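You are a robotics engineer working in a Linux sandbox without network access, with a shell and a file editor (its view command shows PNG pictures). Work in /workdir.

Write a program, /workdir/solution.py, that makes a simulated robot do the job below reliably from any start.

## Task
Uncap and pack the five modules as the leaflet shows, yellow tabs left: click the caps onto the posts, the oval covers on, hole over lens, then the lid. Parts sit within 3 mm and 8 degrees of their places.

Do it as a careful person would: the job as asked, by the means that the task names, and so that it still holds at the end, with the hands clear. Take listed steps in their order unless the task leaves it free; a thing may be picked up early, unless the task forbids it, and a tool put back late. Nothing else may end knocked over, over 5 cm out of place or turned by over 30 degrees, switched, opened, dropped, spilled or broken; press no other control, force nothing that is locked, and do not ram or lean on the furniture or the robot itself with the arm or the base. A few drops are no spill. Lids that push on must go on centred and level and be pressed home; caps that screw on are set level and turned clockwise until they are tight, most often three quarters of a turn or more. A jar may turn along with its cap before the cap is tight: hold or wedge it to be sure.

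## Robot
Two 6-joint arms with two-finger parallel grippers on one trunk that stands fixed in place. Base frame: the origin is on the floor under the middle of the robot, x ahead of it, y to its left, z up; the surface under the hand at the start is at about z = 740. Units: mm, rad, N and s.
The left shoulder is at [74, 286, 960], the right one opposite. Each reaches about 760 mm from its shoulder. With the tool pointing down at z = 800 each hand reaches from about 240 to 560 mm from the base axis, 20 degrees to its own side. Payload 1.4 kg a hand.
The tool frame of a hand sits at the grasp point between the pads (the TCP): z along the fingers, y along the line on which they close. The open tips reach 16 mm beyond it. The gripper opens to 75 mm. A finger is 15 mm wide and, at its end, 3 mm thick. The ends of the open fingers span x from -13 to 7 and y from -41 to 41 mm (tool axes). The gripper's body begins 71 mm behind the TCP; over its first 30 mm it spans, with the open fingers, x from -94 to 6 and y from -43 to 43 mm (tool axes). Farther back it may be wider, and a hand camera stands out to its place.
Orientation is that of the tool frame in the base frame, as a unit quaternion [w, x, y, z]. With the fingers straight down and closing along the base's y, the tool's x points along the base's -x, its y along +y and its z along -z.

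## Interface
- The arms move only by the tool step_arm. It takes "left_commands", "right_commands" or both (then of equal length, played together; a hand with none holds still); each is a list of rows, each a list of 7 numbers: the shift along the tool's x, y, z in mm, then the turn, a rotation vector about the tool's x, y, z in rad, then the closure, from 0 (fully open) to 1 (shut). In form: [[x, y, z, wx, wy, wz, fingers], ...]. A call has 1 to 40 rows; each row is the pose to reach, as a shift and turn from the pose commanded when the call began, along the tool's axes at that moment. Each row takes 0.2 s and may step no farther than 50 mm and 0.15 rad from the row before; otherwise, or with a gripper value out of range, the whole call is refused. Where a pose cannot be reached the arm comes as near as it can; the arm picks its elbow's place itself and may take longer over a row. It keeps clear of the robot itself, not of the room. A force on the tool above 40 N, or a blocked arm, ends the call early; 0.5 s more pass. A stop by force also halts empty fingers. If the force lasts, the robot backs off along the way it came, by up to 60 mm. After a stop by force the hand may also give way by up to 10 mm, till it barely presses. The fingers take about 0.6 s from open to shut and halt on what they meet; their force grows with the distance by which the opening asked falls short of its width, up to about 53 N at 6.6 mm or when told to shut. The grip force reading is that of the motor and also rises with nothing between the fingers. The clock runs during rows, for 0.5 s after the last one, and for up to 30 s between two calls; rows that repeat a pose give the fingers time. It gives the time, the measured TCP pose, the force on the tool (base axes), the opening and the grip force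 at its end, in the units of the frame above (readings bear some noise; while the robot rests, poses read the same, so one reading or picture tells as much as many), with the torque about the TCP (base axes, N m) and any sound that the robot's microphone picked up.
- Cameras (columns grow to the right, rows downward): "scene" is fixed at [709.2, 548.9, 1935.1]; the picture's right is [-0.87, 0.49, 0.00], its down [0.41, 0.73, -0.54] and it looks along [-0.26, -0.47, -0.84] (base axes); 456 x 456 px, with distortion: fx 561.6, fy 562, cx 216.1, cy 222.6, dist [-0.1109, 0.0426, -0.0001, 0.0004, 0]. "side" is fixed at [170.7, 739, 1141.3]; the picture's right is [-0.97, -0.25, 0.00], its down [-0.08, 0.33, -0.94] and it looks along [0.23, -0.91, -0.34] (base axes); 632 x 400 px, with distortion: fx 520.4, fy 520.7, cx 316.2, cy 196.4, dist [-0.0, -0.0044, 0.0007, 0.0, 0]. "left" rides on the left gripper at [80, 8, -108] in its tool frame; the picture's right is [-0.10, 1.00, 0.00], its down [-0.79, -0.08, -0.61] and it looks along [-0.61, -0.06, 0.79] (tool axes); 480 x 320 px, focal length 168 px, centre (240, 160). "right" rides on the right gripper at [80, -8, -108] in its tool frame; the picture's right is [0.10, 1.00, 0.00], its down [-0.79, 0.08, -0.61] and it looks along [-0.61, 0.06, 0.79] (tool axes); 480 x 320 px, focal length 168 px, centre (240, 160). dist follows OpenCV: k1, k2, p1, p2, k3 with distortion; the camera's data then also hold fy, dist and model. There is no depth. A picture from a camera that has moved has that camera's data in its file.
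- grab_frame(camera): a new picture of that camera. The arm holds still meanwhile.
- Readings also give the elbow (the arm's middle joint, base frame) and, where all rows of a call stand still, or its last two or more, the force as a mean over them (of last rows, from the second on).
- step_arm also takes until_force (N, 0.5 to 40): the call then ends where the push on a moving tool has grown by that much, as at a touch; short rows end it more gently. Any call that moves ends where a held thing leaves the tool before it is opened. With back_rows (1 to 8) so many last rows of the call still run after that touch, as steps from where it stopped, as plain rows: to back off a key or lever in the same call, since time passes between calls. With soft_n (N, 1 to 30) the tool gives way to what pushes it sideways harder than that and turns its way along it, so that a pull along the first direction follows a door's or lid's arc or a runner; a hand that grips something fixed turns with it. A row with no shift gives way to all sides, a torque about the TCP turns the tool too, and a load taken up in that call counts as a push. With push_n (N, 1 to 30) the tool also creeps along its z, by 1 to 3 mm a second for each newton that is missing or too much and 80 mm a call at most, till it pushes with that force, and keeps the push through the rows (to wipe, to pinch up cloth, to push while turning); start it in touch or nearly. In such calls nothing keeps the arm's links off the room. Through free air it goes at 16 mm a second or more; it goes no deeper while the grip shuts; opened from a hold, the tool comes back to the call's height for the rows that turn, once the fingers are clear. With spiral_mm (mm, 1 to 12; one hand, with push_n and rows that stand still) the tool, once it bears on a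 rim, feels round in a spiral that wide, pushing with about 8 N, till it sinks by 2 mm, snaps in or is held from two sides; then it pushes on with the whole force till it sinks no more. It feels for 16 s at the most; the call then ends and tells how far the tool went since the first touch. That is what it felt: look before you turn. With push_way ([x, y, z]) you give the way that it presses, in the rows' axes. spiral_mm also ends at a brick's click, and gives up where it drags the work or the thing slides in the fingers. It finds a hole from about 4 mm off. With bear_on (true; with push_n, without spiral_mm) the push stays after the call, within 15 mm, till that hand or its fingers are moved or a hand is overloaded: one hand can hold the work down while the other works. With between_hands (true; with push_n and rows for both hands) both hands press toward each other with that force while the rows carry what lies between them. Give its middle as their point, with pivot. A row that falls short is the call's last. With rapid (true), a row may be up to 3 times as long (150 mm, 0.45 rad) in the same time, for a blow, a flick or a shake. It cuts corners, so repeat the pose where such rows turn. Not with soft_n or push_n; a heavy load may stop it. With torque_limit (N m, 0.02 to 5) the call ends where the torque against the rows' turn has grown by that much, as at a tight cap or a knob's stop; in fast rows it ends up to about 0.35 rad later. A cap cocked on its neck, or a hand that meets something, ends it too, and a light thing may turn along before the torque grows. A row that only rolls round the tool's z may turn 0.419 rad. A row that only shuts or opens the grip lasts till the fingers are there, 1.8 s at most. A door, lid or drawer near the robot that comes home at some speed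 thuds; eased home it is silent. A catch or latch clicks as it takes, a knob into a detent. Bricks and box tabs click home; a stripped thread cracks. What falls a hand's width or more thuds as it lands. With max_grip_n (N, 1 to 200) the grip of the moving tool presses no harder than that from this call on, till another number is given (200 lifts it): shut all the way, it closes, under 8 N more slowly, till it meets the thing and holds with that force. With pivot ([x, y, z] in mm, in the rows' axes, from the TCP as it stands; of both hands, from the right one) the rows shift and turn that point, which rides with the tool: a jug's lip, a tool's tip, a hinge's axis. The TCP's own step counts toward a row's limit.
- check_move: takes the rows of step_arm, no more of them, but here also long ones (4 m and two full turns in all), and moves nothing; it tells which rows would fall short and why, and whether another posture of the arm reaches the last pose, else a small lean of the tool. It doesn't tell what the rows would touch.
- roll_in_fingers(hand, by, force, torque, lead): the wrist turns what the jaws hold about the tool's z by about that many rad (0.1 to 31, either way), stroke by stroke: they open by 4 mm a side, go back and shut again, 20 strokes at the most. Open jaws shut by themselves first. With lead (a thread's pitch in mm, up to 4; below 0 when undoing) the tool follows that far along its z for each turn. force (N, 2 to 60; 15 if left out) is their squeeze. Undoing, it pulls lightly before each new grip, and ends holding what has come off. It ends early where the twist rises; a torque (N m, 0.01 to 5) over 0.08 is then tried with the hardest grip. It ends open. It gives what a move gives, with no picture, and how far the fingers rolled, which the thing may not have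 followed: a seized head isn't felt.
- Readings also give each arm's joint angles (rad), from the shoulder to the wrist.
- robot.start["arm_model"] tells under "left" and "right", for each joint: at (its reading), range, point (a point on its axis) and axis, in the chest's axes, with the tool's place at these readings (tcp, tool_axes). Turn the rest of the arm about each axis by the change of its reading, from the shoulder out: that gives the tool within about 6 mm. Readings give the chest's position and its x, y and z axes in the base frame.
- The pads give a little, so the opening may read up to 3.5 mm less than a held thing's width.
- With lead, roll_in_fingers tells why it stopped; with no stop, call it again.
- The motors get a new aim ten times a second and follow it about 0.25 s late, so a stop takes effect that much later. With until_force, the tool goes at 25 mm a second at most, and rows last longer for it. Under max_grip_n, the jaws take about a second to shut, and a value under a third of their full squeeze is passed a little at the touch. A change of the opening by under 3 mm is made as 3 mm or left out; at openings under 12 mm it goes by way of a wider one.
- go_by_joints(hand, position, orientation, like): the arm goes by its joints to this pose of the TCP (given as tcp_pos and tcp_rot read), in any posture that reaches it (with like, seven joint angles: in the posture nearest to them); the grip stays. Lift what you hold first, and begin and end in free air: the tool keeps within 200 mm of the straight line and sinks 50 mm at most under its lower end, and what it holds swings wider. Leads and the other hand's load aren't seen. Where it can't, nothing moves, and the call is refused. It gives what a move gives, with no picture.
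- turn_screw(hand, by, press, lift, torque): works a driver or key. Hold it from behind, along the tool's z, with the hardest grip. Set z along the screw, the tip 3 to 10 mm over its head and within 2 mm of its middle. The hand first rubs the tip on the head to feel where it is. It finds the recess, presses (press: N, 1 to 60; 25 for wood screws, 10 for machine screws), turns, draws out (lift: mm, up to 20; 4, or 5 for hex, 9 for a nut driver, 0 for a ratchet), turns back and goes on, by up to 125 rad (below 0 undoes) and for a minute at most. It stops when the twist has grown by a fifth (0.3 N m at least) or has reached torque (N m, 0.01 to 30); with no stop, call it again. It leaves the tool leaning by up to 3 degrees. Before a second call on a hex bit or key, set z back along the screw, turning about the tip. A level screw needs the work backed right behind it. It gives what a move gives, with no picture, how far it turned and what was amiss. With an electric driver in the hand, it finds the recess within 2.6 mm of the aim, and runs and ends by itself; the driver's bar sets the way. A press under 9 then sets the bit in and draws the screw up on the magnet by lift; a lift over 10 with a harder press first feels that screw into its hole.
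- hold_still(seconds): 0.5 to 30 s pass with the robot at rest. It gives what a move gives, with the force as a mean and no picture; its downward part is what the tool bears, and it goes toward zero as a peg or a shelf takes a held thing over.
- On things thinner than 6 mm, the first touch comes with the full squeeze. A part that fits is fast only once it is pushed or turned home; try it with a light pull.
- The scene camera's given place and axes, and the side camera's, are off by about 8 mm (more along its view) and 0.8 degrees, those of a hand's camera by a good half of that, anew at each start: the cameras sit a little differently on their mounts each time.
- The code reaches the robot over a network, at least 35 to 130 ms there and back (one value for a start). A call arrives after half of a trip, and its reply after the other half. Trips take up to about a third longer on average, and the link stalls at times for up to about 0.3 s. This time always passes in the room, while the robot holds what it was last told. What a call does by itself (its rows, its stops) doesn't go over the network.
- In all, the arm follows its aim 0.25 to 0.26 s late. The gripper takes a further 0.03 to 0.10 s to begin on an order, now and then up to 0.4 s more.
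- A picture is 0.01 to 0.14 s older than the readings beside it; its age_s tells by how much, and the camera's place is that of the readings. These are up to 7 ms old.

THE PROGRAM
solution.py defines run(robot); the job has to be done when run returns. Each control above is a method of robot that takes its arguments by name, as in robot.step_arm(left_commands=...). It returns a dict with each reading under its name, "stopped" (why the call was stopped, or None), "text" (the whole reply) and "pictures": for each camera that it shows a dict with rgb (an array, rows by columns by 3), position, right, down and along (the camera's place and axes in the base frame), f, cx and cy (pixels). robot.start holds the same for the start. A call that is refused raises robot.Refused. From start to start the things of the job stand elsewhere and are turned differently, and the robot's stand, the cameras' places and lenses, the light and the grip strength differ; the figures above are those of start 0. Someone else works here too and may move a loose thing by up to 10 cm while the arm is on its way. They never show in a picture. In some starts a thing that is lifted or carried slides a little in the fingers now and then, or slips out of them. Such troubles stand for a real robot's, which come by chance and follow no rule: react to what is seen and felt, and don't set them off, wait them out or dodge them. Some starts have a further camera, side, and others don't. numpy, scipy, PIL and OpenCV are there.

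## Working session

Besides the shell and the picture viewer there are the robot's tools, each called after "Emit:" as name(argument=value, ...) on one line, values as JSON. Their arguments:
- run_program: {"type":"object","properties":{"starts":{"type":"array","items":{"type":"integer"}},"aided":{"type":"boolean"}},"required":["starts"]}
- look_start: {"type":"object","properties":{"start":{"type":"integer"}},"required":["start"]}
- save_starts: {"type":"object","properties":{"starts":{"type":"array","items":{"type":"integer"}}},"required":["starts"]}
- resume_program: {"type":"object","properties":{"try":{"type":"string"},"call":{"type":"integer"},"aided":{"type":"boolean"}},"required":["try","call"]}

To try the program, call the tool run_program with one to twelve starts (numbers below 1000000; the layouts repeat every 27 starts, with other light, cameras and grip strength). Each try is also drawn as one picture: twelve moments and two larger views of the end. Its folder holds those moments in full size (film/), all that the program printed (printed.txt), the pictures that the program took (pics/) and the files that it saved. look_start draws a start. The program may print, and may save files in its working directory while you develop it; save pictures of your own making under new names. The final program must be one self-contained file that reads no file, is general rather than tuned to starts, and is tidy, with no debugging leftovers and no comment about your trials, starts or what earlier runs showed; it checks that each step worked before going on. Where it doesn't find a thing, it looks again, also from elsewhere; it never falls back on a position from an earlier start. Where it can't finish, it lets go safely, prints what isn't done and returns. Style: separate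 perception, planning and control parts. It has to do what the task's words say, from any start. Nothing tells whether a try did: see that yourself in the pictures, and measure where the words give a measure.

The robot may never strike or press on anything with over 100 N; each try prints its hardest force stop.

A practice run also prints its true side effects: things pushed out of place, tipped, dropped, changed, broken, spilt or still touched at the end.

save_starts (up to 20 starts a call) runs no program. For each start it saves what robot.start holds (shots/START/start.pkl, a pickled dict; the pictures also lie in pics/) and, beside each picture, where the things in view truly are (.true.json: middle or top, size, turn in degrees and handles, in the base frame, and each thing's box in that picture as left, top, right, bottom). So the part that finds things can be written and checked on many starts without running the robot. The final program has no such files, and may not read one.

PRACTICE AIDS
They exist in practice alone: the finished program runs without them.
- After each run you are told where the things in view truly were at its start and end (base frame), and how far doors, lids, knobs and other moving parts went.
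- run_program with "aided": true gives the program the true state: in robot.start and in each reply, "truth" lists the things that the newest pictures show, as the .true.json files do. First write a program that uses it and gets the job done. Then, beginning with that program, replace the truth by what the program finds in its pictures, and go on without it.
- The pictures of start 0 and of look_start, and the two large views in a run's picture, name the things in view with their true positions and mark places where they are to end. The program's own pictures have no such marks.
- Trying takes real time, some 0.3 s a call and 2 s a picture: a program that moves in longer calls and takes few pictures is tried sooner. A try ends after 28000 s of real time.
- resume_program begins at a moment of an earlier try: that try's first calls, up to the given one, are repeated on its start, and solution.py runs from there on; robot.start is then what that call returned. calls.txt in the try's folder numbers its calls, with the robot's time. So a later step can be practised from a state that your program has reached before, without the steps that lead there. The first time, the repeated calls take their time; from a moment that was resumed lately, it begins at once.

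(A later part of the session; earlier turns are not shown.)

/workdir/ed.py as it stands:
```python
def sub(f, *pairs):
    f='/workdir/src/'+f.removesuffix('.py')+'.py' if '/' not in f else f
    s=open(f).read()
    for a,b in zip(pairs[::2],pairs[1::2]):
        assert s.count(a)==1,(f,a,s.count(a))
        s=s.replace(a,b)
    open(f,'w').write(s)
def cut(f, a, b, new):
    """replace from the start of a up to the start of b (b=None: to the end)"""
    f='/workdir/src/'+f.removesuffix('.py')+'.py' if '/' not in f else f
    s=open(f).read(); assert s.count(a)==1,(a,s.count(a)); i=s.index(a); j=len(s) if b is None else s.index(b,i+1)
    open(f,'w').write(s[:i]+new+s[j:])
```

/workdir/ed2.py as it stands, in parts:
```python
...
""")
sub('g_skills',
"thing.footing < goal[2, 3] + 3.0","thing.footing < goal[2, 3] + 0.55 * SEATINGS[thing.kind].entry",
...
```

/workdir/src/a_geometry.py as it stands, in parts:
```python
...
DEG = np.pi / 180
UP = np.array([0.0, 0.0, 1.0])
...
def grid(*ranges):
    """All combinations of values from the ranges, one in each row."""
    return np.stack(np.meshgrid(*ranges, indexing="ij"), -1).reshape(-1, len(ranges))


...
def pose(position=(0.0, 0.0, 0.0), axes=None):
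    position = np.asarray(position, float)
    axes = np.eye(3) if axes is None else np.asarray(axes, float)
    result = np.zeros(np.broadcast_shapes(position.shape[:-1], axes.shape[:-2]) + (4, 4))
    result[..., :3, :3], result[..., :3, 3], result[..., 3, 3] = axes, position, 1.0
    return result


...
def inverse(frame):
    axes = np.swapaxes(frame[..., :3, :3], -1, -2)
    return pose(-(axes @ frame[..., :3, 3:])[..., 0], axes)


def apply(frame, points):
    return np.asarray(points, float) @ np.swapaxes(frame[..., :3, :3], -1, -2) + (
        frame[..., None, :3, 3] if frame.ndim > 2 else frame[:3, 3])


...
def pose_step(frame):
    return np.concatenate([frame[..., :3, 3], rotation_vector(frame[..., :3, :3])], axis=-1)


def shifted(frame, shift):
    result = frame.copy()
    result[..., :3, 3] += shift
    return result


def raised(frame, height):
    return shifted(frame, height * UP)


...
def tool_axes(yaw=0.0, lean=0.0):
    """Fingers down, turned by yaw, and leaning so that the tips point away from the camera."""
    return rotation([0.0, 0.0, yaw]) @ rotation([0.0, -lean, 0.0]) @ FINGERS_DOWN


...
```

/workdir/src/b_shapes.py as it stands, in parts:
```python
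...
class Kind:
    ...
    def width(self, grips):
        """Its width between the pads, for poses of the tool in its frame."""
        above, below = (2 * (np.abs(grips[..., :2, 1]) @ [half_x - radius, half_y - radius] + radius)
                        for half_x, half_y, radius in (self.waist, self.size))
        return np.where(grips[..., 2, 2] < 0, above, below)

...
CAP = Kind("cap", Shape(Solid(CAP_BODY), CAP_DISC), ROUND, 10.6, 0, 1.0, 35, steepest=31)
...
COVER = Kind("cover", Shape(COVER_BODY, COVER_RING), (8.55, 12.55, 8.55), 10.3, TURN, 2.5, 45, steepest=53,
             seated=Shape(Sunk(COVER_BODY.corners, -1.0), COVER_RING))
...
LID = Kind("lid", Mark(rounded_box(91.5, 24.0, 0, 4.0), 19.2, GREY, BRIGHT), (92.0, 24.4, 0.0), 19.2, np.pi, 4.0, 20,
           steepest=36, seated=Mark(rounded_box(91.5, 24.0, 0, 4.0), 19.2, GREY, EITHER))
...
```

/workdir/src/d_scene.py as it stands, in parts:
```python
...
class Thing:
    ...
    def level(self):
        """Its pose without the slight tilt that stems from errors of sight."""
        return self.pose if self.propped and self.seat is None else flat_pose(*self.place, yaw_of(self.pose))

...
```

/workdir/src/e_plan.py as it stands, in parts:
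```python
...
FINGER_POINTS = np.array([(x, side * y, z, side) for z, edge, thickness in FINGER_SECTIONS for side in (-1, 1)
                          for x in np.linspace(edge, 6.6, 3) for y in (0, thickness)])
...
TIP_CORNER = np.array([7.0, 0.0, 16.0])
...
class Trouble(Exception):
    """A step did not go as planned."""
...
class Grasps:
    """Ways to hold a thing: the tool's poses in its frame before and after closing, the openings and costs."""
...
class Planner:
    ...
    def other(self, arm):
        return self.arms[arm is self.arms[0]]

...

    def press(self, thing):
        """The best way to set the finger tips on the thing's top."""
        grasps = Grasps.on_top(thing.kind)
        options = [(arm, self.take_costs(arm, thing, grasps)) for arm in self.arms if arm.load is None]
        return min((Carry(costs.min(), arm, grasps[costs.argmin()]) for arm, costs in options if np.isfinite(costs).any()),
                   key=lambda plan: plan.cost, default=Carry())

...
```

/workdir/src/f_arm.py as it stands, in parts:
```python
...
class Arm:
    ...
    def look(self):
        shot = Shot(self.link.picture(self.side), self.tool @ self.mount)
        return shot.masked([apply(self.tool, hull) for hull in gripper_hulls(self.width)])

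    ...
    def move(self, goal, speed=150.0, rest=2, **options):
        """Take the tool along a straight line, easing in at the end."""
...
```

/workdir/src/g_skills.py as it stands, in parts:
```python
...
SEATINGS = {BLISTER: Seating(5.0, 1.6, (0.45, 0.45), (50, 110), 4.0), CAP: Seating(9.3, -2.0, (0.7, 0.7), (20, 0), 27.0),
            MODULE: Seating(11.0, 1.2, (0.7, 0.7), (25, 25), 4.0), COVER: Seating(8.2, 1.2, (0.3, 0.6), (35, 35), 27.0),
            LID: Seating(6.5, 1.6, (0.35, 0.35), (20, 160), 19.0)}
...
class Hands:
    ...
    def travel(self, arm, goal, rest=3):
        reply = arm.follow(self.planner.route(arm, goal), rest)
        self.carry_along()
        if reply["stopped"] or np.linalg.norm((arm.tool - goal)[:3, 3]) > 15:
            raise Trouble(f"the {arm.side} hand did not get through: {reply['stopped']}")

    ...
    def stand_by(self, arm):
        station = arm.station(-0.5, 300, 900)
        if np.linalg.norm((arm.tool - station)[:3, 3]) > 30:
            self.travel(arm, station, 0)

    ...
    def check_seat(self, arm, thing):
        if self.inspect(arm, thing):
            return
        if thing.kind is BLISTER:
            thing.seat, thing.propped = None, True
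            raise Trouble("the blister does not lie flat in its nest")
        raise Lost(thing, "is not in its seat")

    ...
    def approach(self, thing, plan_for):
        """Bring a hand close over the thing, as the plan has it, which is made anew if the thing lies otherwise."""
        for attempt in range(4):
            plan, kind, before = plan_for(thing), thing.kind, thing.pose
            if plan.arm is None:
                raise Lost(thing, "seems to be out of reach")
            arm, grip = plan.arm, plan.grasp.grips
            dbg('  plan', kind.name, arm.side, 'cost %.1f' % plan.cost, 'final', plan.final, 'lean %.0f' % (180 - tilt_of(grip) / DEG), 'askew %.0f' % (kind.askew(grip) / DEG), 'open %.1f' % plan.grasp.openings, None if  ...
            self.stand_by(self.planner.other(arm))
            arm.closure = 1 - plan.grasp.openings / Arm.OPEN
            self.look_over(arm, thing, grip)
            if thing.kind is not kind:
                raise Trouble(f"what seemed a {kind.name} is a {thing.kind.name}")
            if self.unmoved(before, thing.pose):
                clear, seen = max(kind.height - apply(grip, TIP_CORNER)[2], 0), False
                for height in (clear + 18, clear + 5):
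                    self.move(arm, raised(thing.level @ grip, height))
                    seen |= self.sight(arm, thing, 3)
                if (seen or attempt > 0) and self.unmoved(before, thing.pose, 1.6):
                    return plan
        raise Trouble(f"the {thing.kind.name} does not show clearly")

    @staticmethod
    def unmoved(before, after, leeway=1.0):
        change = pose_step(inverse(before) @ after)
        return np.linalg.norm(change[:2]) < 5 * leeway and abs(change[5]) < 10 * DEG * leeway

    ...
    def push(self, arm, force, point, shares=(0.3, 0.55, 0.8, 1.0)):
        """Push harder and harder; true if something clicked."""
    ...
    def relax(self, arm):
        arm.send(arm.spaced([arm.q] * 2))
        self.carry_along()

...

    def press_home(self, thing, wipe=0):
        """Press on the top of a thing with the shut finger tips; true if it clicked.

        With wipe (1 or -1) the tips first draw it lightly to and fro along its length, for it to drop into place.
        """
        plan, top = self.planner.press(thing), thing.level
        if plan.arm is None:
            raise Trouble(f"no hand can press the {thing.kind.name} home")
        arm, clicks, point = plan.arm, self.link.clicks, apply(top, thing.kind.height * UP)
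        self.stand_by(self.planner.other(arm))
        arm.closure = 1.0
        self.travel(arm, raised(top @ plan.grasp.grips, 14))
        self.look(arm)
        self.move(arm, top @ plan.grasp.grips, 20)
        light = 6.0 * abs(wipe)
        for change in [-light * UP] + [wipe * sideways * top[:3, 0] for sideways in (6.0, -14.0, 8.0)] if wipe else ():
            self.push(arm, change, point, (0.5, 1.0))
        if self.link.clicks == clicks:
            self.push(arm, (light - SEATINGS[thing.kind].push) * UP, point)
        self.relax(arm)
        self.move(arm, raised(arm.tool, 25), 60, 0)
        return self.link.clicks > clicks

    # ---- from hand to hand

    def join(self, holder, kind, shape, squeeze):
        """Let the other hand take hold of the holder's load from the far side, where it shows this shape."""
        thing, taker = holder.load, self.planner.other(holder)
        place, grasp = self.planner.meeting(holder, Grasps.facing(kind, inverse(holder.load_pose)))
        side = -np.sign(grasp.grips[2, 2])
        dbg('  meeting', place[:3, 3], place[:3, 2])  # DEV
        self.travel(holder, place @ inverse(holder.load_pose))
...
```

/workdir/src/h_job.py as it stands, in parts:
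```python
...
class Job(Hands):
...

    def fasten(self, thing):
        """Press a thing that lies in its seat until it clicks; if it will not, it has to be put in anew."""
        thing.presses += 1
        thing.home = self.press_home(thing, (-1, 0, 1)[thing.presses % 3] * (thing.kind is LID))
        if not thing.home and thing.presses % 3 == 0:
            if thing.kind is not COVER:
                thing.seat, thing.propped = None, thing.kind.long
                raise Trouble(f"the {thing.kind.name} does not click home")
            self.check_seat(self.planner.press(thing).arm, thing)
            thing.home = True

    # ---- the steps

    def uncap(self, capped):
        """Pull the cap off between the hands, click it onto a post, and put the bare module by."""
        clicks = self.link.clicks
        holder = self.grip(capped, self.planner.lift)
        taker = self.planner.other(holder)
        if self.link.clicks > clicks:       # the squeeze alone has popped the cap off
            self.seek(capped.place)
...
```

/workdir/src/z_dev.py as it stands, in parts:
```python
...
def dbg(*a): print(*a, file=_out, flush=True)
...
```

View /workdir/v/a.png

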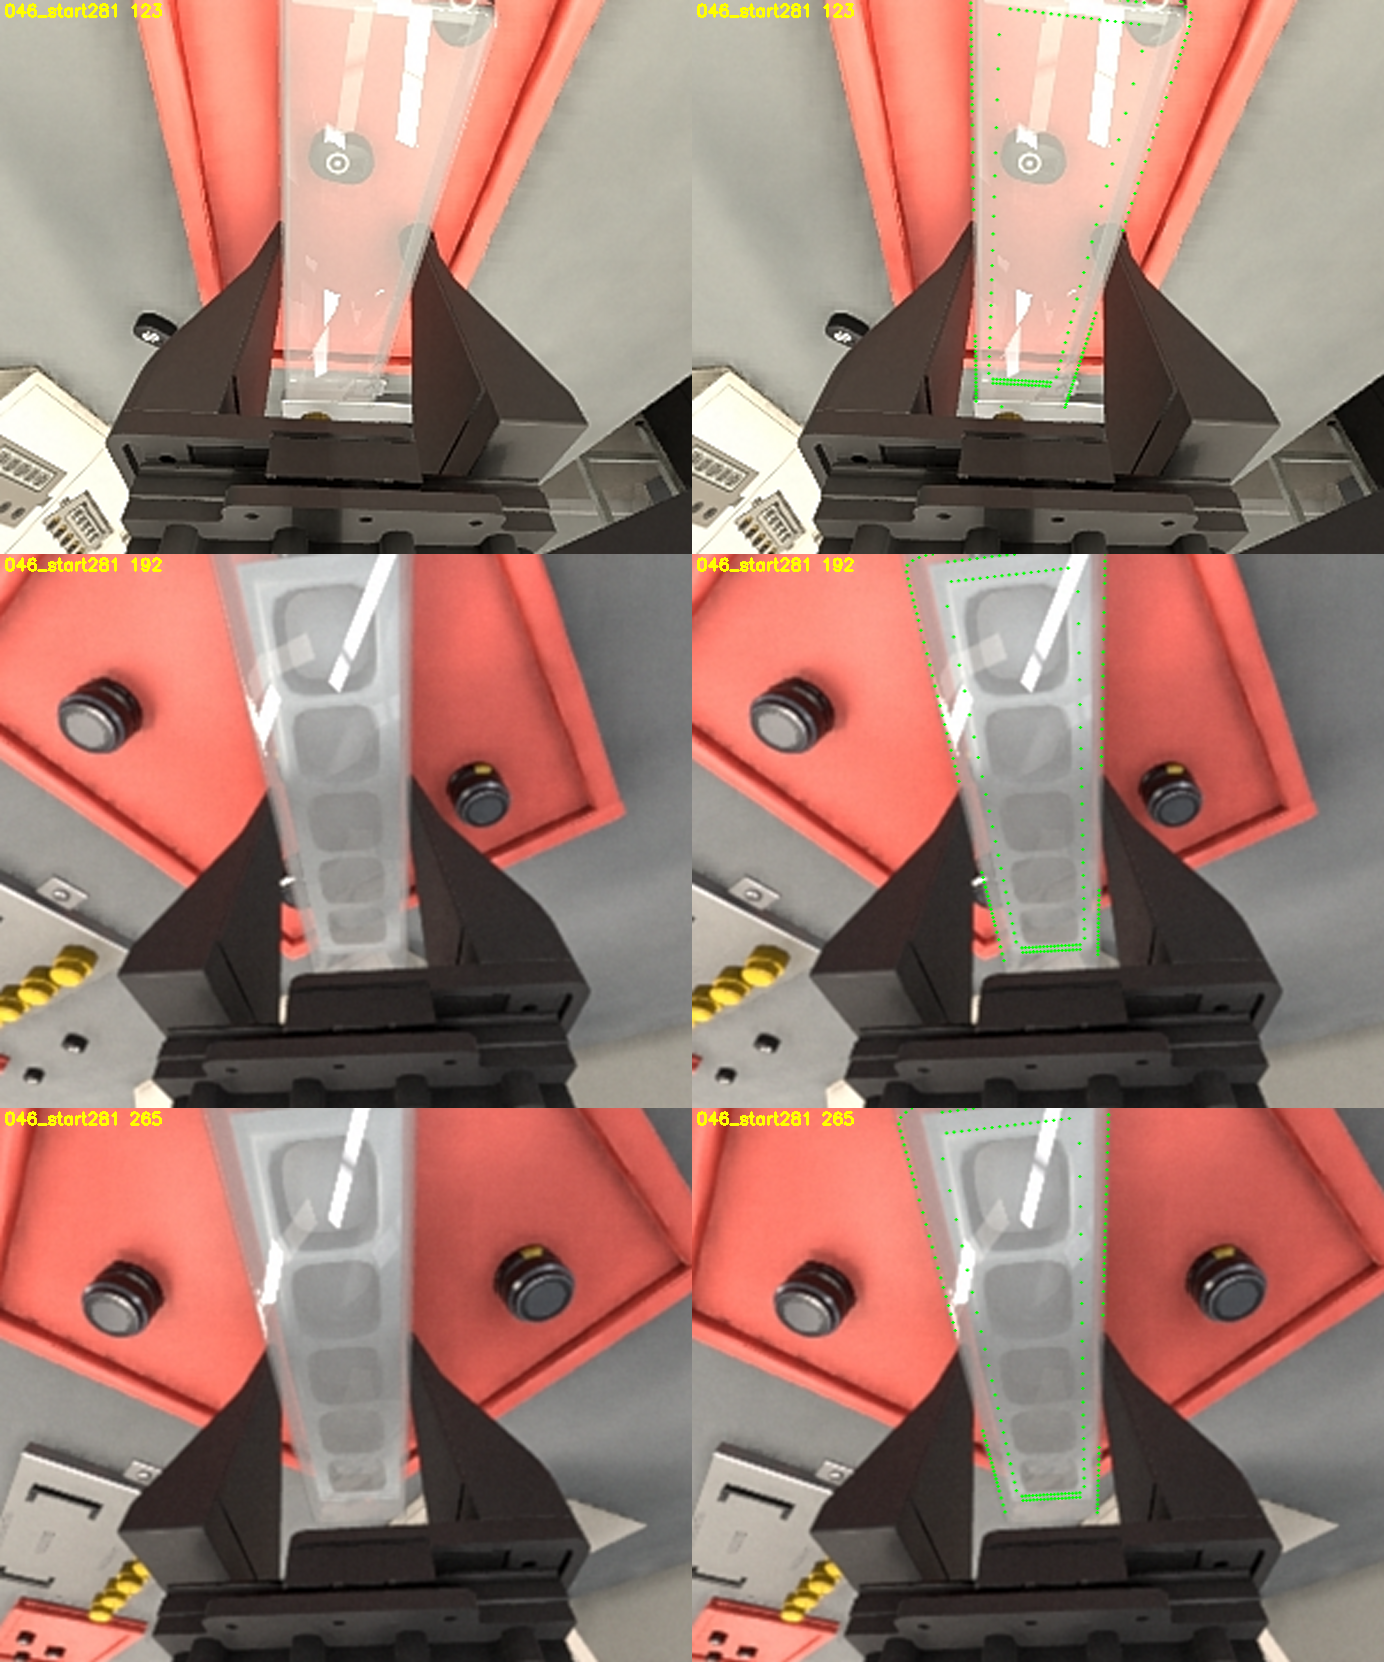

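```bash
cd /workdir; sed -n 1,245p src/e_plan.py
```

```text
# ======================================================================================
# Planning: grasps, places and ways
# ======================================================================================

SAFE_Z = TABLE_Z + 50.0         # only the leaflet and the robot reach higher than this
ROBOT_FRONT = 163.0
ROBOT_BODY = [Block(pose([0, 0, 780]), ROBOT_FRONT, 700, 75)] + [Block(pose([60, y, 850]), 70, 70, 210, 70) for y in (-300, 300)]
TABLE = Block(pose([0, 0, TABLE_Z - 200]), 2000, 2000, 200)
FINGER_SECTIONS = [(16, -7, 2.0), (10, -12, 3.4), (2, -18, 4.6), (-8, -26, 6.2), (-18, -35, 9), (-30, -45, 14),
                   (-45, -58, 20), (-66, -94, 23)]       # z, x of the slanted edge, thickness
FINGER_POINTS = np.array([(x, side * y, z, side) for z, edge, thickness in FINGER_SECTIONS for side in (-1, 1)
                          for x in np.linspace(edge, 6.6, 3) for y in (0, thickness)])
BODY_POINTS = np.vstack([grid([-94, -44, 6], [-45, 0, 45], [-75, -110]), grid([-85, -5], [-40, 40], [-160, -210]),
                         [(x, y, z) for x, z in ((71, -115), (89, -101), (85, -132), (102, -119)) for y in (-22, 22)]])
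HAND_POINTS = np.vstack([FINGER_POINTS, np.column_stack([BODY_POINTS, np.zeros(len(BODY_POINTS))])])
TIP_CORNER = np.array([7.0, 0.0, 16.0])
FLIP = pose(axes=rotation([np.pi, 0, 0]))


class Trouble(Exception):
    """A step did not go as planned."""


class Lost(Trouble):
    """A thing is no longer where it was thought to be."""

    def __init__(self, thing, how):
        super().__init__(f"the {thing.kind.name} {how}")
        self.thing = thing


MISHAPS = (Trouble, ArithmeticError, IndexError, ValueError, np.linalg.LinAlgError)


def hand_points(tools, width):
    local = HAND_POINTS[:, :3] + np.multiply.outer(np.asarray(width, float) / 2, HAND_POINTS[:, 3])[..., None] * [0, 1, 0]
    return local @ np.swapaxes(tools[..., :3, :3], -1, -2) + tools[..., None, :3, 3]


def hand_blocks(arm):
    """The hand, and the wrist behind it, as obstacles for the other arm."""
    return [Block(arm.tool @ pose([-12, 0, -20]), 19, arm.width / 2 + 8, 36),
            Block(arm.tool @ pose([-44, 0, -250]), 52, 55, 230), Block(arm.tool @ pose([55, 0, -136]), 50, 22, 36)]


def top_grasp(yaw, lean, low, along=0.0):
    """The tool's pose in the frame of a thing that it takes from above, tips down to the height low."""
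    axes = tool_axes(yaw, lean)
    behind = 7.0 * (1 - lean / (45 * DEG))
    low += 14.0 * np.sin(max(-lean, 0))
    return pose(np.array([along - behind * np.cos(yaw), -behind * np.sin(yaw), low]) - axes @ TIP_CORNER, axes)


def under_grasp(yaw, lean, height):
    """The tool's pose in the frame of a thing that it takes from below, the middle of its tips at this height."""
    return pose([0, 0, height]) @ FLIP @ pose(axes=tool_axes(yaw, lean)) @ pose([0, 0, -14])


def hook(kind, holds):
    """The tilt with which a load enters its seat: a cover leads with the end that is away from the camera."""
    angle = 9 * DEG * (kind is COVER) * np.sign(holds[..., 1, 0])
    return pose(axes=rotation(np.multiply.outer(angle, [1.0, 0, 0])))


class Grasps:
    """Ways to hold a thing: the tool's poses in its frame before and after closing, the openings and costs."""

    def __init__(self, kind, grips, gaps, costs, holds=None):
        self.kind, self.grips, self.gaps, self.costs = kind, grips, gaps, costs
        on_ends = np.abs(kind.askew(grips)) > 60 * DEG
        self.holds = np.where(on_ends[..., None, None], grips, kind.squared(grips)) if holds is None else holds
        self.openings, self.widths = kind.width(grips) + 2 * gaps, kind.width(self.holds)

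    def __getitem__(self, index):
        return Grasps(self.kind, self.grips[index], self.gaps[index], self.costs[index], self.holds[index])

    def fit_to_seat(self, mount):
        """Whether the thing is held square and deep enough, and a lid so that the camera sees both its ends."""
        kind, holds = self.kind, self.holds
        fit = (np.abs(kind.askew(self.grips)) < 6.5 * DEG) & (apply(holds, [TIP_CORNER])[:, 0, 2] < kind.height - 4.5)
        if kind.oval:
            fit &= self.widths < 2 * kind.waist[0] + 0.55
        if kind is LID:
            ends = apply(inverse(holds @ mount), grid([-92, 92], [0], [kind.height]))
            fit &= (ends[..., 1] > -0.85 * ends[..., 2]).all(1) & (np.abs(holds[:, 0, 3]) < 45)
        return fit

    @classmethod
    @functools.cache
    def of(cls, kind, tight=False):
        """Grasps from above. The tight ones open less, take a cover by its upper edge, or tilt away to the side."""
        leans = np.arange(-22.5 * DEG if kind.long else 0, kind.steepest, 7.5 * DEG)
        yaws, offsets = ([0, np.pi], span(75, 15)) if kind.long else (np.arange(24) * 15 * DEG, [0])
        gaps = [6.0, 3.5] if not tight else [5.0] if kind is LID else [3.0, 1.5]
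        raises = [0, 3.5] if tight and kind is COVER else [0]
        sways = np.array([-11, -6, 6, 11]) * DEG if tight and kind is LID else [0]
        yaw, lean, along, gap, up, sway = grid(yaws, leans, offsets, gaps, raises, sways).T
        grips = np.array([top_grasp(*values) for values in zip(yaw, lean, 0 * up, along)])
        grips = pose(np.outer(kind.low + up + 25 * np.abs(sway), UP), rotation(np.outer(sway, [1, 0, 0]))) @ grips
        askew = np.abs(kind.askew(grips)) / (45 * DEG)
        costs = (1.5 * (lean / (45 * DEG)) ** 2 + 0.3 * (lean < 0) + (along / 50) ** 2 + np.minimum(2.5 * askew ** 2, 2.0)
                 + 0.2 * (6 - gap) + 0.3 * up + 200 * sway ** 2)
        return cls(kind, grips, gap, costs)[(askew < 1.01) | (askew > 1.99)]

    @classmethod
    def held(cls, arm):
        grips = inverse(arm.load_pose)[None]
        held = cls(arm.load.kind, grips, np.array([3.5]), np.zeros(1), grips)
        held.widths = np.array([arm.width])
        return held

    @classmethod
    def on_top(cls, kind):
        """Poses in which the shut finger tips stand on the middle of the thing's top."""
        yaw, lean = grid(np.arange(24) * 15 * DEG, np.array([0, -10, 10, 20, 30]) * DEG).T
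        axes = np.array([tool_axes(*values) for values in zip(yaw, lean)])
        tips = np.column_stack([7 * np.sign(lean), 0 * lean, 16 + 0 * lean])
        grips = pose(kind.height * UP - (axes @ tips[..., None])[..., 0], axes)
        return cls(kind, grips, -kind.width(grips) / 2, 3 * np.abs(lean))

    @classmethod
    def facing(cls, kind, held):
        """Grasps from the far side of a thing that is held with this grip, the fingers crossed."""
        closing = np.arctan2(held[1, 1], held[0, 1])
        if held[2, 2] < 0:
            grips = [under_grasp(turn - closing, lean, 5.0) for turn, lean in grid([0, np.pi], [-30 * DEG, -20 * DEG])]
        else:
            grips = [top_grasp(turn + closing, lean, kind.low + 2) for turn, lean in grid([0, np.pi], [0, 15 * DEG])]
        return cls(kind, np.array(grips), np.full(4, 10.0), np.zeros(4))


class Carry:
    """A plan to carry a thing: the arm, its grasp, and the pose in which the thing is set down."""

    def __init__(self, cost=np.inf, arm=None, grasp=None, goal=None, final=False):
        self.cost, self.arm, self.grasp, self.goal, self.final = cost, arm, grasp, goal, final


def equal_poses(kind, frame):
    """The poses in which a thing is as good as in this one."""
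    return frame @ pose(axes=rotation(np.arange(0, TURN - 0.01, kind.period or 15 * DEG)[:, None] * UP))


class Planner:
    def __init__(self, scene, arms):
        self.scene, self.arms = scene, arms

    def other(self, arm):
        return self.arms[arm is self.arms[0]]

    # ---- costs

    @staticmethod
    def strain(arm, tools):
        """Zero for a pose that is easy to reach, infinite for one that is not within reach."""
        q, short = arm.rough_joints(tools)
        margin = arm.chain.margin(q)
        return np.where((short > 0) | (margin < 0.08), np.inf, 4 * np.maximum(0.4 - margin, 0) + 7 * np.maximum(0.8 - q[..., 2], 0))

    @staticmethod
    def gaps(tools, width, blocks):
        """For each block and each pose, the distance between the hand and that block."""
        points = hand_points(tools, width)
        gaps = np.full((len(blocks), len(tools)), 99.0)
        for k, block in enumerate(blocks):
            near = block.distance(tools[:, :3, 3]) < 250
            gaps[k, near] = block.distance(points[near]).min(-1)
        return gaps

    def crowding(self, tools, width, thing, floor):
        """The cost of the hand's nearness to anything but the thing and the floor that it stands on."""
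        higher = [block for block in self.scene.floors() if TABLE_Z + 2 * block.half[2] > floor + 3]
        gaps = self.gaps(tools, width, self.scene.blocks([thing]) + higher)
        body = apply(tools, BODY_POINTS)
        headroom = np.min([block.distance(body).min(-1) for block in self.scene.blocks([thing]) + [TABLE]], axis=0)
        cost = (np.maximum(1 - gaps / 5, 0) ** 2).sum(0) * 2.5 + np.maximum(1 - headroom / 20, 0) ** 2 * 3
        return np.where((gaps.min(0) < -2) | (headroom < 4), np.inf, cost)

    def cramped(self, arm, tools, width=40.0):
        """The cost of the hand's nearness to the robot's body, which the robot judges by its own readings."""
        true, read = (self.gaps(frames, width, ROBOT_BODY).min(0) for frames in (tools, arm.chain.forward(arm.rough_joints(tools)[0])))
        return np.where((true < 10) | (read < 14), np.inf, np.maximum(28 - read, 0) / 3)

    def take_costs(self, arm, thing, grasps):
        tools = thing.level @ grasps.grips
        costs = grasps.costs + np.maximum(self.strain(arm, tools), self.strain(arm, raised(tools, 45)))
        fair = np.isfinite(costs)
        costs[fair] += self.crowding(tools[fair], grasps.openings[fair], thing, thing.place[2])
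        fair = np.isfinite(costs)
        costs[fair] += np.max([self.cramped(arm, raised(tools[fair], height), grasps.openings[fair]) for height in (0, 25)], axis=0)
        return costs

    def put_costs(self, arm, thing, grasps, goals):
        """For each grasp, the cost of setting the thing down in the best of the goals, and that goal."""
        tools = goals @ grasps.holds[:, None]
        entering = raised(goals @ (hook(thing.kind, grasps.holds) @ grasps.holds)[:, None], 10)
        costs = np.max([self.strain(arm, frames) for frames in (tools, entering, raised(tools, 45))], axis=0)
        beyond = costs > np.sort(costs, axis=1)[:, [min(len(goals) - 1, 7)]]
        fair = np.isfinite(costs) & ~beyond
        widths = np.broadcast_to(grasps.widths[:, None] + 7, costs.shape)
        costs[fair] += self.crowding(tools[fair], widths[fair], thing, goals[0, 2, 3])
        costs[fair] += self.cramped(arm, tools[fair])
        costs[beyond | ~grasps.fit_to_seat(arm.mount)[:, None]] = np.inf
        return costs.min(1), goals[costs.argmin(1)]

    # ---- carrying

    def free_spots(self, thing):
        """Poses on the table or in a tray with room all round."""
        half_x, half_y, _ = thing.kind.size
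        yaws = np.arange(0, thing.kind.period or 0.01, 15 * DEG) if thing.kind.long else [0]
        spots = step_pose(grid(np.arange(275, 540, 20.0), span(400, 20), [TABLE_Z + 9], [0], [0], yaws))
        outline = apply(spots, stack(rounded_box(half_x, half_y, 0, 8.0), [(0, 0)])[0])
        room = np.min([block.distance(outline * [1, 1, 0] + [0, 0, z]).min(-1) for z in (TABLE_Z + 3, TABLE_Z + 10)
                       for block in self.scene.blocks([thing]) + self.scene.floors()[-1:]], axis=0)
        spots = spots[(room > 16) & (outline[..., 0].min(-1) > 235)]
        spots[:, 2, 3] = [self.scene.floor_at(place) for place in spots[:, :3, 3]]
        return spots, 0.5 * np.maximum(1 - room[(room > 16) & (outline[..., 0].min(-1) > 235)] / 32, 0)

    def takings(self, thing):
        """The arms that can take the thing, or the one that has it, with their grasps and costs."""
        for arm in self.arms:
            if arm.load is thing:
                return [(arm, Grasps.held(arm), np.zeros(1))]
        options = []
        for grasps in (Grasps.of(thing.kind), Grasps.of(thing.kind, tight=True)):
            for arm in (arm for arm in self.arms if arm.load is None):
                costs = self.take_costs(arm, thing, grasps)
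                if np.isfinite(costs).any():
                    options.append((arm, grasps[np.isfinite(costs)], costs[np.isfinite(costs)]))
            if any(costs.min() < 3 for _, _, costs in options):
                break
        return options

    def lift(self, thing):
        """The easiest way to pick the thing up."""
        return min((Carry(costs.min(), arm, grasps[costs.argmin()]) for arm, grasps, costs in self.takings(thing)),
                   key=lambda plan: plan.cost, default=Carry())

    def direct(self, thing, seat, takings):
        best = Carry()
        for arm, grasps, costs in takings:
            more, goals = self.put_costs(arm, thing, grasps, equal_poses(thing.kind, seat))
```

```bash
cd /workdir; sed -n 165,322p src/b_shapes.py
```

```text
        self.corners = apply(frame, shape.corners)

    def edges(self, eye):
        points, tangents, channel, polarity = self.shape.edges(apply(inverse(self.frame), eye))
        return apply(self.frame, points), tangents @ self.frame[:3, :3].T, channel, polarity


class Fingers(Part):
    """The outline of both fingers in the tool frame, as the hand's own camera sees it."""

    OUTER = np.column_stack([np.full(11, 6.0),
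                             [1.99, 3.64, 5.01, 6.43, 7.54, 9.93, 12.47, 14.97, 17.06, 19.15, 20.83],
                             [16.6, 10.1, 2.1, -5.9, -11.9, -17.9, -23.9, -29.9, -34.9, -39.9, -43.9]])
    INNER = np.array([(2.12, -0.39, 16.1), (-9.08, -0.12, 10.1), (-17.67, 0.23, 2.1), (-24.58, 0.59, -5.9),
                      (-32.8, 1.04, -15.9), (-40.98, 1.49, -25.9)])
    TIP = np.array([5.0, 1.2, 16.2])

    def __init__(self, width):
        self.width = width

    def outline(self, eye):
        points, tangents = [], []
        for side in (-1, 1):
            for line, sense in ((self.OUTER, -side), (self.INNER, side)):
                line = (line + [0, self.width / 2, 0]) * [1, side, 1]
                for a, b in zip(line[:-1], line[1:]):
                    points += [a + (b - a) * (k + 0.5) / 4 for k in range(4)]
                    tangents += [sense * (b - a) / np.linalg.norm(b - a)] * 4
            points.append((self.TIP + [0, self.width / 2, 0]) * [1, side, 1])
            tangents.append([0.0, -1.0, 0.0])
        return np.array(points), np.array(tangents)


def gripper_hulls(width):
    """Convex pieces of the gripper, in the tool frame, for a given opening."""
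    tip = [(6.6, 0, 16), (6.6, 2, 16), (-7, 0, 16), (-7, 2, 16)]
    middle = [(6.6, 0, -13), (6.6, 7.2, -13), (-28, 0, -13), (-28, 4, -13)]
    root = [(6.6, 0, -70), (6.6, 23, -70), (6.6, 22, -48), (-94, 0, -66), (-94, 12, -70), (-52, 0, -45)]
    hulls = [(np.array(piece, float) + [0, width / 2, 0]) * [1, side, 1]
             for side in (-1, 1) for piece in (tip + middle, middle + root)]
    half = max(45.0, width / 2 + 23)
    return hulls + [box_corners((-94, -half, -100), (6.6, half, -63))]


class Block:
    """An upright box with round corners, as an obstacle."""

    def __init__(self, frame, half_x, half_y, height, radius=0.0):
        self.centre = frame @ pose([0, 0, height / 2])
        self.half, self.radius = np.array([half_x, half_y, height / 2]), radius

    @property
    def corners(self):
        return apply(self.centre, box_corners(-self.half, self.half))

    def distance(self, points):
        beyond = np.abs((points - self.centre[:3, 3]) @ self.centre[:3, :3]) - self.half
        flat = beyond[..., :2] + self.radius
        sideways = np.linalg.norm(np.maximum(flat, 0), axis=-1) + np.minimum(flat.max(-1), 0) - self.radius
        upward = beyond[..., 2]
        return np.hypot(np.maximum(sideways, 0), np.maximum(upward, 0)) + np.minimum(np.maximum(sideways, upward), 0)


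class Hollowed(Block):
    """A block with others cut out of it."""

    def __init__(self, block, hollows):
        self.block, self.hollows = block, hollows

    def distance(self, points):
        return np.max([self.block.distance(points)] + [-hollow.distance(points) for hollow in self.hollows], axis=0)


class Kind:
    """A sort of thing: how it looks, how big it is, and where and how hard it is gripped."""

    def __init__(self, name, shape, size, height, period, low, squeeze, waist=None, steepest=46, seated=None):
        self.name, self.shape, self.height = name, shape, height
        self.seated = seated or shape   # how it looks in its seat
        self.size = size                # half length, half width and corner radius of its footprint
        self.waist = waist or size      # the same where the pads take it
        self.period = period            # the turn after which it looks the same, 0 if it is round
        self.low = low                  # the height of the finger tips' lowest corner
        self.squeeze = squeeze
        self.steepest = steepest * DEG  # how far the fingers may lean
        self.long = size[0] > 50
        self.oval = self.waist[0] < self.waist[1]

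    def width(self, grips):
        """Its width between the pads, for poses of the tool in its frame."""
        above, below = (2 * (np.abs(grips[..., :2, 1]) @ [half_x - radius, half_y - radius] + radius)
                        for half_x, half_y, radius in (self.waist, self.size))
        return np.where(grips[..., 2, 2] < 0, above, below)

    def askew(self, grips):
        """The angle by which an oval thing turns between the pads, till its flat sides lie against them."""
        return self.oval * (grips[..., 2, 2] < 0) * wrap(np.arctan2(grips[..., 1, 1], grips[..., 0, 1]), np.pi)

    def squared(self, grips):
        """The grips as they will be once the thing has settled between the pads."""
        if self.long:
            turn = np.cross(grips[..., :3, 1] * np.sign(grips[..., 1:2, 1]), [0, 1, 0])
            return pose(grips[..., :3, 3], rotation(turn) @ grips[..., :3, :3])
        return pose(axes=rotation(-self.askew(grips)[..., None] * UP)) @ grips


TABLE_Z = 740.0
TURN = 2 * np.pi
HALF_TURN = flat_pose(0, 0, 0, np.pi)
COVER_FLIP = pose([0, 0, 10.3], rotation([0, np.pi, 0]))

PLATE_TOP, POST_PITCH, POCKET_PITCH, POCKET_HALF = 10.0, 45.0, 33.6, 14.8
NEST = flat_pose(-75.0, 0, PLATE_TOP, np.pi / 2)
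POSTS = [pose([0, POST_PITCH * k, PLATE_TOP]) for k in range(-2, 3)]
POST_HEIGHT, CAP_ON_POST, CAP_ON_MODULE = 17.9, 11.7, 11.0
POCKET_FLOOR, COVER_ON_MODULE, LID_ON_BLISTER = 1.0, 12.0, 5.5
BRACKET_CORNERS = np.array([(-22.5, 71), (-17.62, 71), (-17.62, 85.02), (17.62, 85.02),
                            (17.62, 71), (22.5, 71), (22.5, 89.9), (-22.5, 89.9)])
BRACKETS = Shape(*[Rim(polygon(side * BRACKET_CORNERS + NEST[:2, 3], 5.0), PLATE_TOP, PLATE_TOP + 5, GREY, DARK)
                   for side in (-1, 1)])
PLATE_RIM = Rim(rounded_box(67.64, 118.62, 0, 12.0, (-41.25, 0)), 0, PLATE_TOP, GREY, BRIGHT, far_side=True)
POST = Solid(stack(circle(12.62, 1.6), [(4.1, 17.85), (1.88, 15.6), (0, 9.1), (0, 0)]), 30, BLUE)
BARE_PLATE = Shape(PLATE_RIM, BRACKETS, *[Placed(POST, frame) for frame in POSTS])

CAP_BODY = stack(circle(12.29, 1.6), [(2.54, 10.6), (0.23, 6.4), (0, 5.0), (0, 0)])
CAP_DISC = Mark(circle(6.79, 2.0), 10.6, GREY, BRIGHT)
CAPPED_BODY = stack(circle(12.75, 1.6), [(2.75, 21.6), (0.44, 17.4), (0, 0)])
MODULE_BASE = stack(circle(12.5, 1.6), [(1.1, 10.5), (0, 7.8), (0, 0)])
MODULE_HEAD = Solid(stack(rounded_box(6.66, 10.3, 6.66, 1.6), [(0, 19.75), (0, 9)]))
CONTACTS = Mark(rounded_box(5.65, 3.08, 0, 1.4), 0, GOLD, BRIGHT, facing=-1)
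TAB = np.array([-12.3, -4.4, 8.5])
COVER_BODY = Solid(stack(rounded_box(8.55, 12.55, 8.55, 1.6), [(1.0, 10.3), (0, 8.8), (0, 0)]))
COVER_RING = Mark(circle(4.41, 1.4, (0, -1.45)), 10.3, GREY, BRIGHT)
FLANGE = Mark(rounded_box(89.3, 21.95, 0, 6.0), 12, GREY, BRIGHT)
POCKETS = [flat_pose(POCKET_PITCH * k, 0, POCKET_FLOOR, np.pi) for k in range(-2, 3)]
POCKET_RIMS = [Mark(rounded_box(POCKET_HALF, POCKET_HALF, 8.2, 4.0, frame[:2, 3]), 12, GREY, DARK) for frame in POCKETS]

ROUND = (12.4, 12.4, 12.4)
CAP = Kind("cap", Shape(Solid(CAP_BODY), CAP_DISC), ROUND, 10.6, 0, 1.0, 35, steepest=31)
CAPPED = Kind("capped module", Shape(Solid(CAPPED_BODY), Mark(circle(6.89, 2.0), 21.6, GREY, BRIGHT)), ROUND, 21.6, 0, 11.5, 35,
              steepest=31)
MODULE = Kind("module", Shape(Solid(MODULE_BASE), MODULE_HEAD), ROUND, 19.75, TURN, 12.0, 20, waist=(7.0, 10.6, 7.0),
              seated=Sunk(MODULE_HEAD.corners, 11.0))
COVER = Kind("cover", Shape(COVER_BODY, COVER_RING), (8.55, 12.55, 8.55), 10.3, TURN, 2.5, 45, steepest=53,
             seated=Shape(Sunk(COVER_BODY.corners, -1.0), COVER_RING))
OVERTURNED_COVER = Kind("overturned cover", Placed(COVER.shape, COVER_FLIP), COVER.size, 10.3, np.pi, 4.0, 30)
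BLISTER = Kind("blister", Shape(FLANGE, *POCKET_RIMS), (89.3, 21.95, 0.0), 12.0, np.pi, 5.5, 15, steepest=36)
LID = Kind("lid", Mark(rounded_box(91.5, 24.0, 0, 4.0), 19.2, GREY, BRIGHT), (92.0, 24.4, 0.0), 19.2, np.pi, 4.0, 20,
           steepest=36, seated=Mark(rounded_box(91.5, 24.0, 0, 4.0), 19.2, GREY, EITHER))
LID_ENDS = Mark(short_sides(91.5, 20), 19.2, GREY, BRIGHT)
LID_LEDGE = Shape(Mark(short_sides(85.7, 16), 5.5, TINT, BRIGHT), Mark(short_sides(90.15, 16), 5.5, TINT, DARK))
LID_OVER_TRAY = Shape(Solid(stack(rounded_box(92.0, 24.4, 2.0, 1.5), [(1.75, 19.2), (0.45, 18.6), (0, 10), (0, -0.5)]), 160, TINT),
                      LID_LEDGE, Mark((grid(span(80, 8), [-18.5, 18.5]), grid(np.zeros(21), [-1, 1])), 5.5, TINT, BRIGHT))

TRAY_SIZES, TRAY_RIM, TRAY_FLOOR, TRAY_HEIGHT = [(119.5, 109.5), (119.5, 69.5)], 10.5, 8.0, 13.0
LEAFLET_HALF, LEAFLET_SLANT = 211.5, 303.0
LEAFLET_FACE = pose(axes=rotation([0, -60 * DEG, 0])) @ pose([LEAFLET_SLANT / 2, 0, 0])
LEAFLET = Placed(Mark(rounded_box(LEAFLET_SLANT / 2, LEAFLET_HALF, 0, 18.0), 0, GREY, BRIGHT), LEAFLET_FACE)
```

```bash
cd /workdir; cp -r src src_bak6; cat > p_edit.py <<'EOF'
from ed import *
cut('e_plan', '''    @classmethod
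    def on_top(cls, kind):''', '''    @classmethod
    def facing(cls, kind, held):''', '''    @classmethod
    def on_top(cls, kind):
        """Poses in which the shut finger tips stand on the middle of the thing's top."""
        lean, axes = touching_axes()
        tips = np.column_stack([7 * np.sign(lean), 0 * lean, 16 + 0 * lean])
        grips = pose(kind.height * UP - (axes @ tips[..., None])[..., 0], axes)
        return cls(kind, grips, -kind.width(grips) / 2, 3 * np.abs(lean))

    @classmethod
    def beside(cls, kind, side):
        """Poses in which the shut finger tips touch the middle of one of the thing's sides, best with an upright edge."""
        lean, axes = touching_axes()
        tips, ends = (FINGER_POINTS[FINGER_POINTS[:, 2] >= z, :3] @ np.swapaxes(axes, 1, 2) for z in (16, 2))
        reach, middle = (ends @ side).min(1), tips.mean(1) * [1, 1, 0]
        places = np.outer(np.abs(side[:2]) @ kind.size[:2] - reach + middle @ side, side) - middle
        grips = pose(places + np.outer(kind.height - 11 - ends[..., 2].min(1), UP), axes)
        return cls(kind, grips, -kind.width(grips) / 2, 3 * np.abs(lean) + ((tips @ side).min(1) - reach) / 3)

''')
sub('e_plan', '''def hook(kind, holds):''', '''def touching_axes():
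    """The leans and axes of the tool from which to choose for touching a thing."""
    yaw, lean = grid(np.arange(24) * 15 * DEG, np.array([0, -10, 10, 20, 30]) * DEG).T
    return lean, np.array([tool_axes(*values) for values in zip(yaw, lean)])


def hook(kind, holds):''',
'''    def press(self, thing):
        """The best way to set the finger tips on the thing's top."""
        grasps = Grasps.on_top(thing.kind)
''', '''    def touch(self, thing, grasps):
        """The arm, and the one of these poses, in which the finger tips best get at the thing."""
''')
cut('g_skills', '''    def press_home(self, thing, wipe=0):''', '''    # ---- from hand to hand''', '''    def reach_for(self, thing, grasps, way):
        """Bring shut finger tips this far from where they are to touch the thing; gives the arm and that pose."""
        plan = self.planner.touch(thing, grasps)
        if plan.arm is None:
            raise Trouble(f"no hand can get at the {thing.kind.name}")
        arm, goal = plan.arm, thing.level @ plan.grasp.grips
        dbg('  touch', arm.side, 'cost %.1f' % plan.cost, goal[:3, 3], goal[:3, 0], goal[:3, 2])  # DEV
        self.stand_by(self.planner.other(arm))
        arm.closure = 1.0
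        self.travel(arm, shifted(goal, way))
        self.look(arm)
        return arm, goal

    def coax(self, lid, side, force):
        """Push the lid from one side a little past its place: if it rides on the blister's rim, it drops over that."""
        outward = lid.level[:3, :3] @ side
        clear = (8 + 7 * abs(side[0])) * outward
        arm, goal = self.reach_for(lid, Grasps.beside(LID, side), clear + 26 * UP)
        self.move(arm, shifted(goal, clear), 40)
        self.move(arm, shifted(goal, -2.5 * outward), 15)
        dbg('    coaxed', side, (arm.tool - goal)[:3, 3] @ lid.level[:3, :3], arm.force)  # DEV
        if force > 0:
            self.push(arm, -force * outward, apply(arm.tool, TIP_CORNER), (0.5, 1.0))
        self.move(arm, shifted(goal, 6 * outward), 30, 0)
        self.move(arm, shifted(goal, 6 * outward + 30 * UP), 60, 0)

    def press_home(self, thing, force):
        """Press on the top of a thing with the shut finger tips; gives the arm that did it."""
        arm, goal = self.reach_for(thing, Grasps.on_top(thing.kind), 14 * UP)
        clicks = self.link.clicks
        self.move(arm, goal, 20)
        if self.link.clicks == clicks:
            self.push(arm, -force * UP, apply(thing.level, thing.kind.height * UP))
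        self.relax(arm)
        self.move(arm, raised(arm.tool, 25), 60, 0)
        return arm

''')
cut('h_job', '''    def fasten(self, thing):''', '''    # ---- the steps''', '''    def fasten(self, thing):
        """Press a thing that lies in its seat until it clicks. The lid is first centred, each time more firmly."""
        kind, clicks, tries = thing.kind, self.link.clicks, thing.presses % 3
        thing.presses += 1
        for side in ((0, 1, 0), (0, -1, 0), (1, 0, 0), (-1, 0, 0))[0 if tries else 2:] if kind is LID else ():
            self.coax(thing, np.array(side), 3.0 * tries * abs(side[0]))
        arm = self.press_home(thing, SEATINGS[kind].push + 3.0 * tries * (kind is LID))
        thing.home = self.link.clicks > clicks
        if thing.home or tries < 2:
            return
        if kind is CAP:
            thing.seat = None
        else:
            self.check_seat(arm, thing)
            thing.home = kind is COVER
        if not thing.home:
            raise Trouble(f"the {kind.name} does not click home")

''')
sub('g_skills', '''            if self.unmoved(before, thing.pose):''', '''            if self.unmoved(thing, before):''',
 '''self.unmoved(before, thing.pose, 1.6)''', '''self.unmoved(thing, before, 1.6)''',
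 '''    def unmoved(before, after, leeway=1.0):
        change = pose_step(inverse(before) @ after)
        return np.linalg.norm(change[:2]) < 5 * leeway''', '''    def unmoved(thing, before, leeway=1.0):
        """Whether a plan for the thing's former pose still holds. The ends of the clear lid show only roughly."""
        change = pose_step(inverse(before) @ thing.pose)
        return np.linalg.norm(change[:2] / [4 if thing.kind is LID else 1, 1]) < 5 * leeway''')
EOF
python p_edit.py; cat ed.py; grep -n "planner.press\|\.presses\|propped" src/*.py; sed -n 1,110p src/d_scene.py
```

```text
def sub(f, *pairs):
    f='/workdir/src/'+f.removesuffix('.py')+'.py' if '/' not in f else f
    s=open(f).read()
    for a,b in zip(pairs[::2],pairs[1::2]):
        assert s.count(a)==1,(f,a,s.count(a))
        s=s.replace(a,b)
    open(f,'w').write(s)
def cut(f, a, b, new):
    """replace from the start of a up to the start of b (b=None: to the end)"""
    f='/workdir/src/'+f.removesuffix('.py')+'.py' if '/' not in f else f
    s=open(f).read(); assert s.count(a)==1,(a,s.count(a)); i=s.index(a); j=len(s) if b is None else s.index(b,i+1)
    open(f,'w').write(s[:i]+new+s[j:])
src/d_scene.py:22:        self.failures = self.presses = 0
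src/d_scene.py:23:        self.propped = kind.long and frame[2, 3] > TABLE_Z + 2
src/d_scene.py:27:        spread = spread if spread is not None else PROPPED if self.propped else LOOSE
src/d_scene.py:38:        return self.pose if self.propped and self.seat is None else flat_pose(*self.place, yaw_of(self.pose))
src/g_skills.py:158:            thing.seat, thing.propped = None, True
src/g_skills.py:312:        thing.pose, thing.propped = flat_pose(*thing.place[:2], goal[2, 3], yaw_of(thing.pose)), False
src/h_job.py:165:        kind, clicks, tries = thing.kind, self.link.clicks, thing.presses % 3
src/h_job.py:166:        thing.presses += 1


# ======================================================================================
# Perception: what is where
# ======================================================================================

LOOSE = np.array([5.0, 5.0, 2.0, 0.008, 0.008, 0.2])       # the doubt about a thing that lies somewhere
PROPPED = np.array([5.0, 5.0, 3.0, 0.1, 0.04, 0.2])         # about a long one that has fallen on something
SEATED = np.array([1.5, 1.5, 1.5, 0.02, 0.02, 0.1])        # and about one that was just put in its place
SMALL_KINDS = (CAPPED, MODULE, CAP, COVER, OVERTURNED_COVER)
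BENCH = ((150.0, -600.0), (780.0, 580.0))


class Thing:
    """A part of the job, with its pose and the covariance of that pose."""

    def __init__(self, kind, frame, kinds=None, score=1.0):
        self.kind, self.pose, self.seat = kind, frame, None
        self.kinds, self.score = kinds or (kind,), score    # what it may yet turn out to be, and how well it showed
        self.front = 0.0                                    # the evidence that it faces as the pose has it
        self.home = False                                   # whether it is known to be fast in its seat
        self.failures = self.presses = 0
        self.propped = kind.long and frame[2, 3] > TABLE_Z + 2
        self.doubt()

    def doubt(self, spread=None):
        spread = spread if spread is not None else PROPPED if self.propped else LOOSE
        self.covariance = np.diag(np.square(spread)) if np.ndim(spread) == 1 else spread
        self.seen_from = None

    @property
    def place(self):
        return self.pose[:3, 3]

    @property
    def level(self):
        """Its pose without the slight tilt that stems from errors of sight."""
        return self.pose if self.propped and self.seat is None else flat_pose(*self.place, yaw_of(self.pose))

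    @property
    def hull(self):
        return apply(self.pose, self.kind.shape.corners)

    @property
    def footing(self):
        """The height of the highest side of its foot."""
        return self.place[2] + np.max(np.abs(self.pose[2, :2]) * self.kind.size[:2])

    @property
    def block(self):
        half_x, half_y, radius = self.kind.size if self.seat is None else self.kind.waist
        block = Block(self.pose, half_x, half_y, self.kind.height, radius)
        if self.kind is BLISTER:
            return Hollowed(block, [Block(self.pose @ frame, POCKET_HALF, POCKET_HALF, 40, 8.2) for frame in POCKETS])
        return block

    def lies_in(self, blister):
        return blister is not self and (np.abs(apply(inverse(blister.pose), self.place)[:2]) < blister.kind.size[:2]).all()

    def refine(self, shot, reach=0.0, turns=(0.0,), shape=None, enough=0.6):
        """Take in one more shot; false if the thing does not show where it should."""
        shape = shape or (self.kind.shape if self.seat is None else self.kind.seated)
        start = self.pose
        if reach:
            start = search_near([shot], shape, start, reach, turns, limit=0.1 if self.kind is LID else 0.4)[1]
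        if self.kind is LID and reach > 10:
            start = slide_lid(shot, start)
        expected = self.pose @ flat_pose(0, 0, 0, yaw_of(inverse(self.pose) @ start))
        spin = np.kron(np.eye(2), expected[:3, :3].T @ self.pose[:3, :3])
        drift = 0.3 + 0.008 * np.linalg.norm(shot.eye - self.seen_from) if self.seen_from is not None else 0.0
        covariance = spin @ self.covariance @ spin.T + np.diag(np.square([drift, drift, drift, 1e-3, 1e-3, 4e-3]))
        fit = fit_shape(shot, shape, start, covariance, expected, (3, 2, 1.5), 2.5 if self.kind is LID else 5.0)
        if fit.share < enough or fit.matched < 8:
            return False
        if not self.kind.period:
            fit.pose = fit.pose @ flat_pose(0, 0, 0, -yaw_of(inverse(expected) @ fit.pose))
        self.pose, self.seen_from = fit.pose, shot.eye
        self.covariance = np.linalg.inv(np.linalg.inv(covariance) + fit.information)
        return True

    def shows_seated(self, shot):
        """Whether the thing shows in its seat, fully down and facing the right way; its pose is brought up to date."""
        if self.kind is MODULE:
            frame = track_tab(shot, self.pose)
            frame = None if frame is None else turn_about_tab(shot, frame)
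            if frame is None or np.linalg.norm((frame - self.pose)[:3, 3]) > 6:
                return False
            self.pose = frame
            return True
        height = self.place[2]
        self.doubt(SEATED)
        if not self.refine(shot, 2, span(12 * DEG, 6 * DEG) if self.kind is COVER else [0]):
            return False
        if self.kind is BLISTER:
            if self.footing > height + 2.0:
                return False
            self.pose = flat_pose(*self.place[:2], height, yaw_of(self.pose))
            self.doubt(SEATED * [1, 1, 0.03, 0.03, 0.03, 1])
            self.refine(shot)
        return self.kind is not COVER or ring_evidence(shot, self.pose) > -0.05

    def find_front(self, shot, least=0.0):
        """Turn the pose of a module or a cover if the thing proves to face another way."""
        turn = tab_turn(shot, self.pose) if self.kind is MODULE else None
        if turn is not None:
            self.front = 1.0
        elif self.kind is COVER:
            self.front += ring_evidence(shot, self.pose)
            turn, self.front = np.pi * (self.front < 0), abs(self.front)
        if turn is not None and abs(turn) > least:
```

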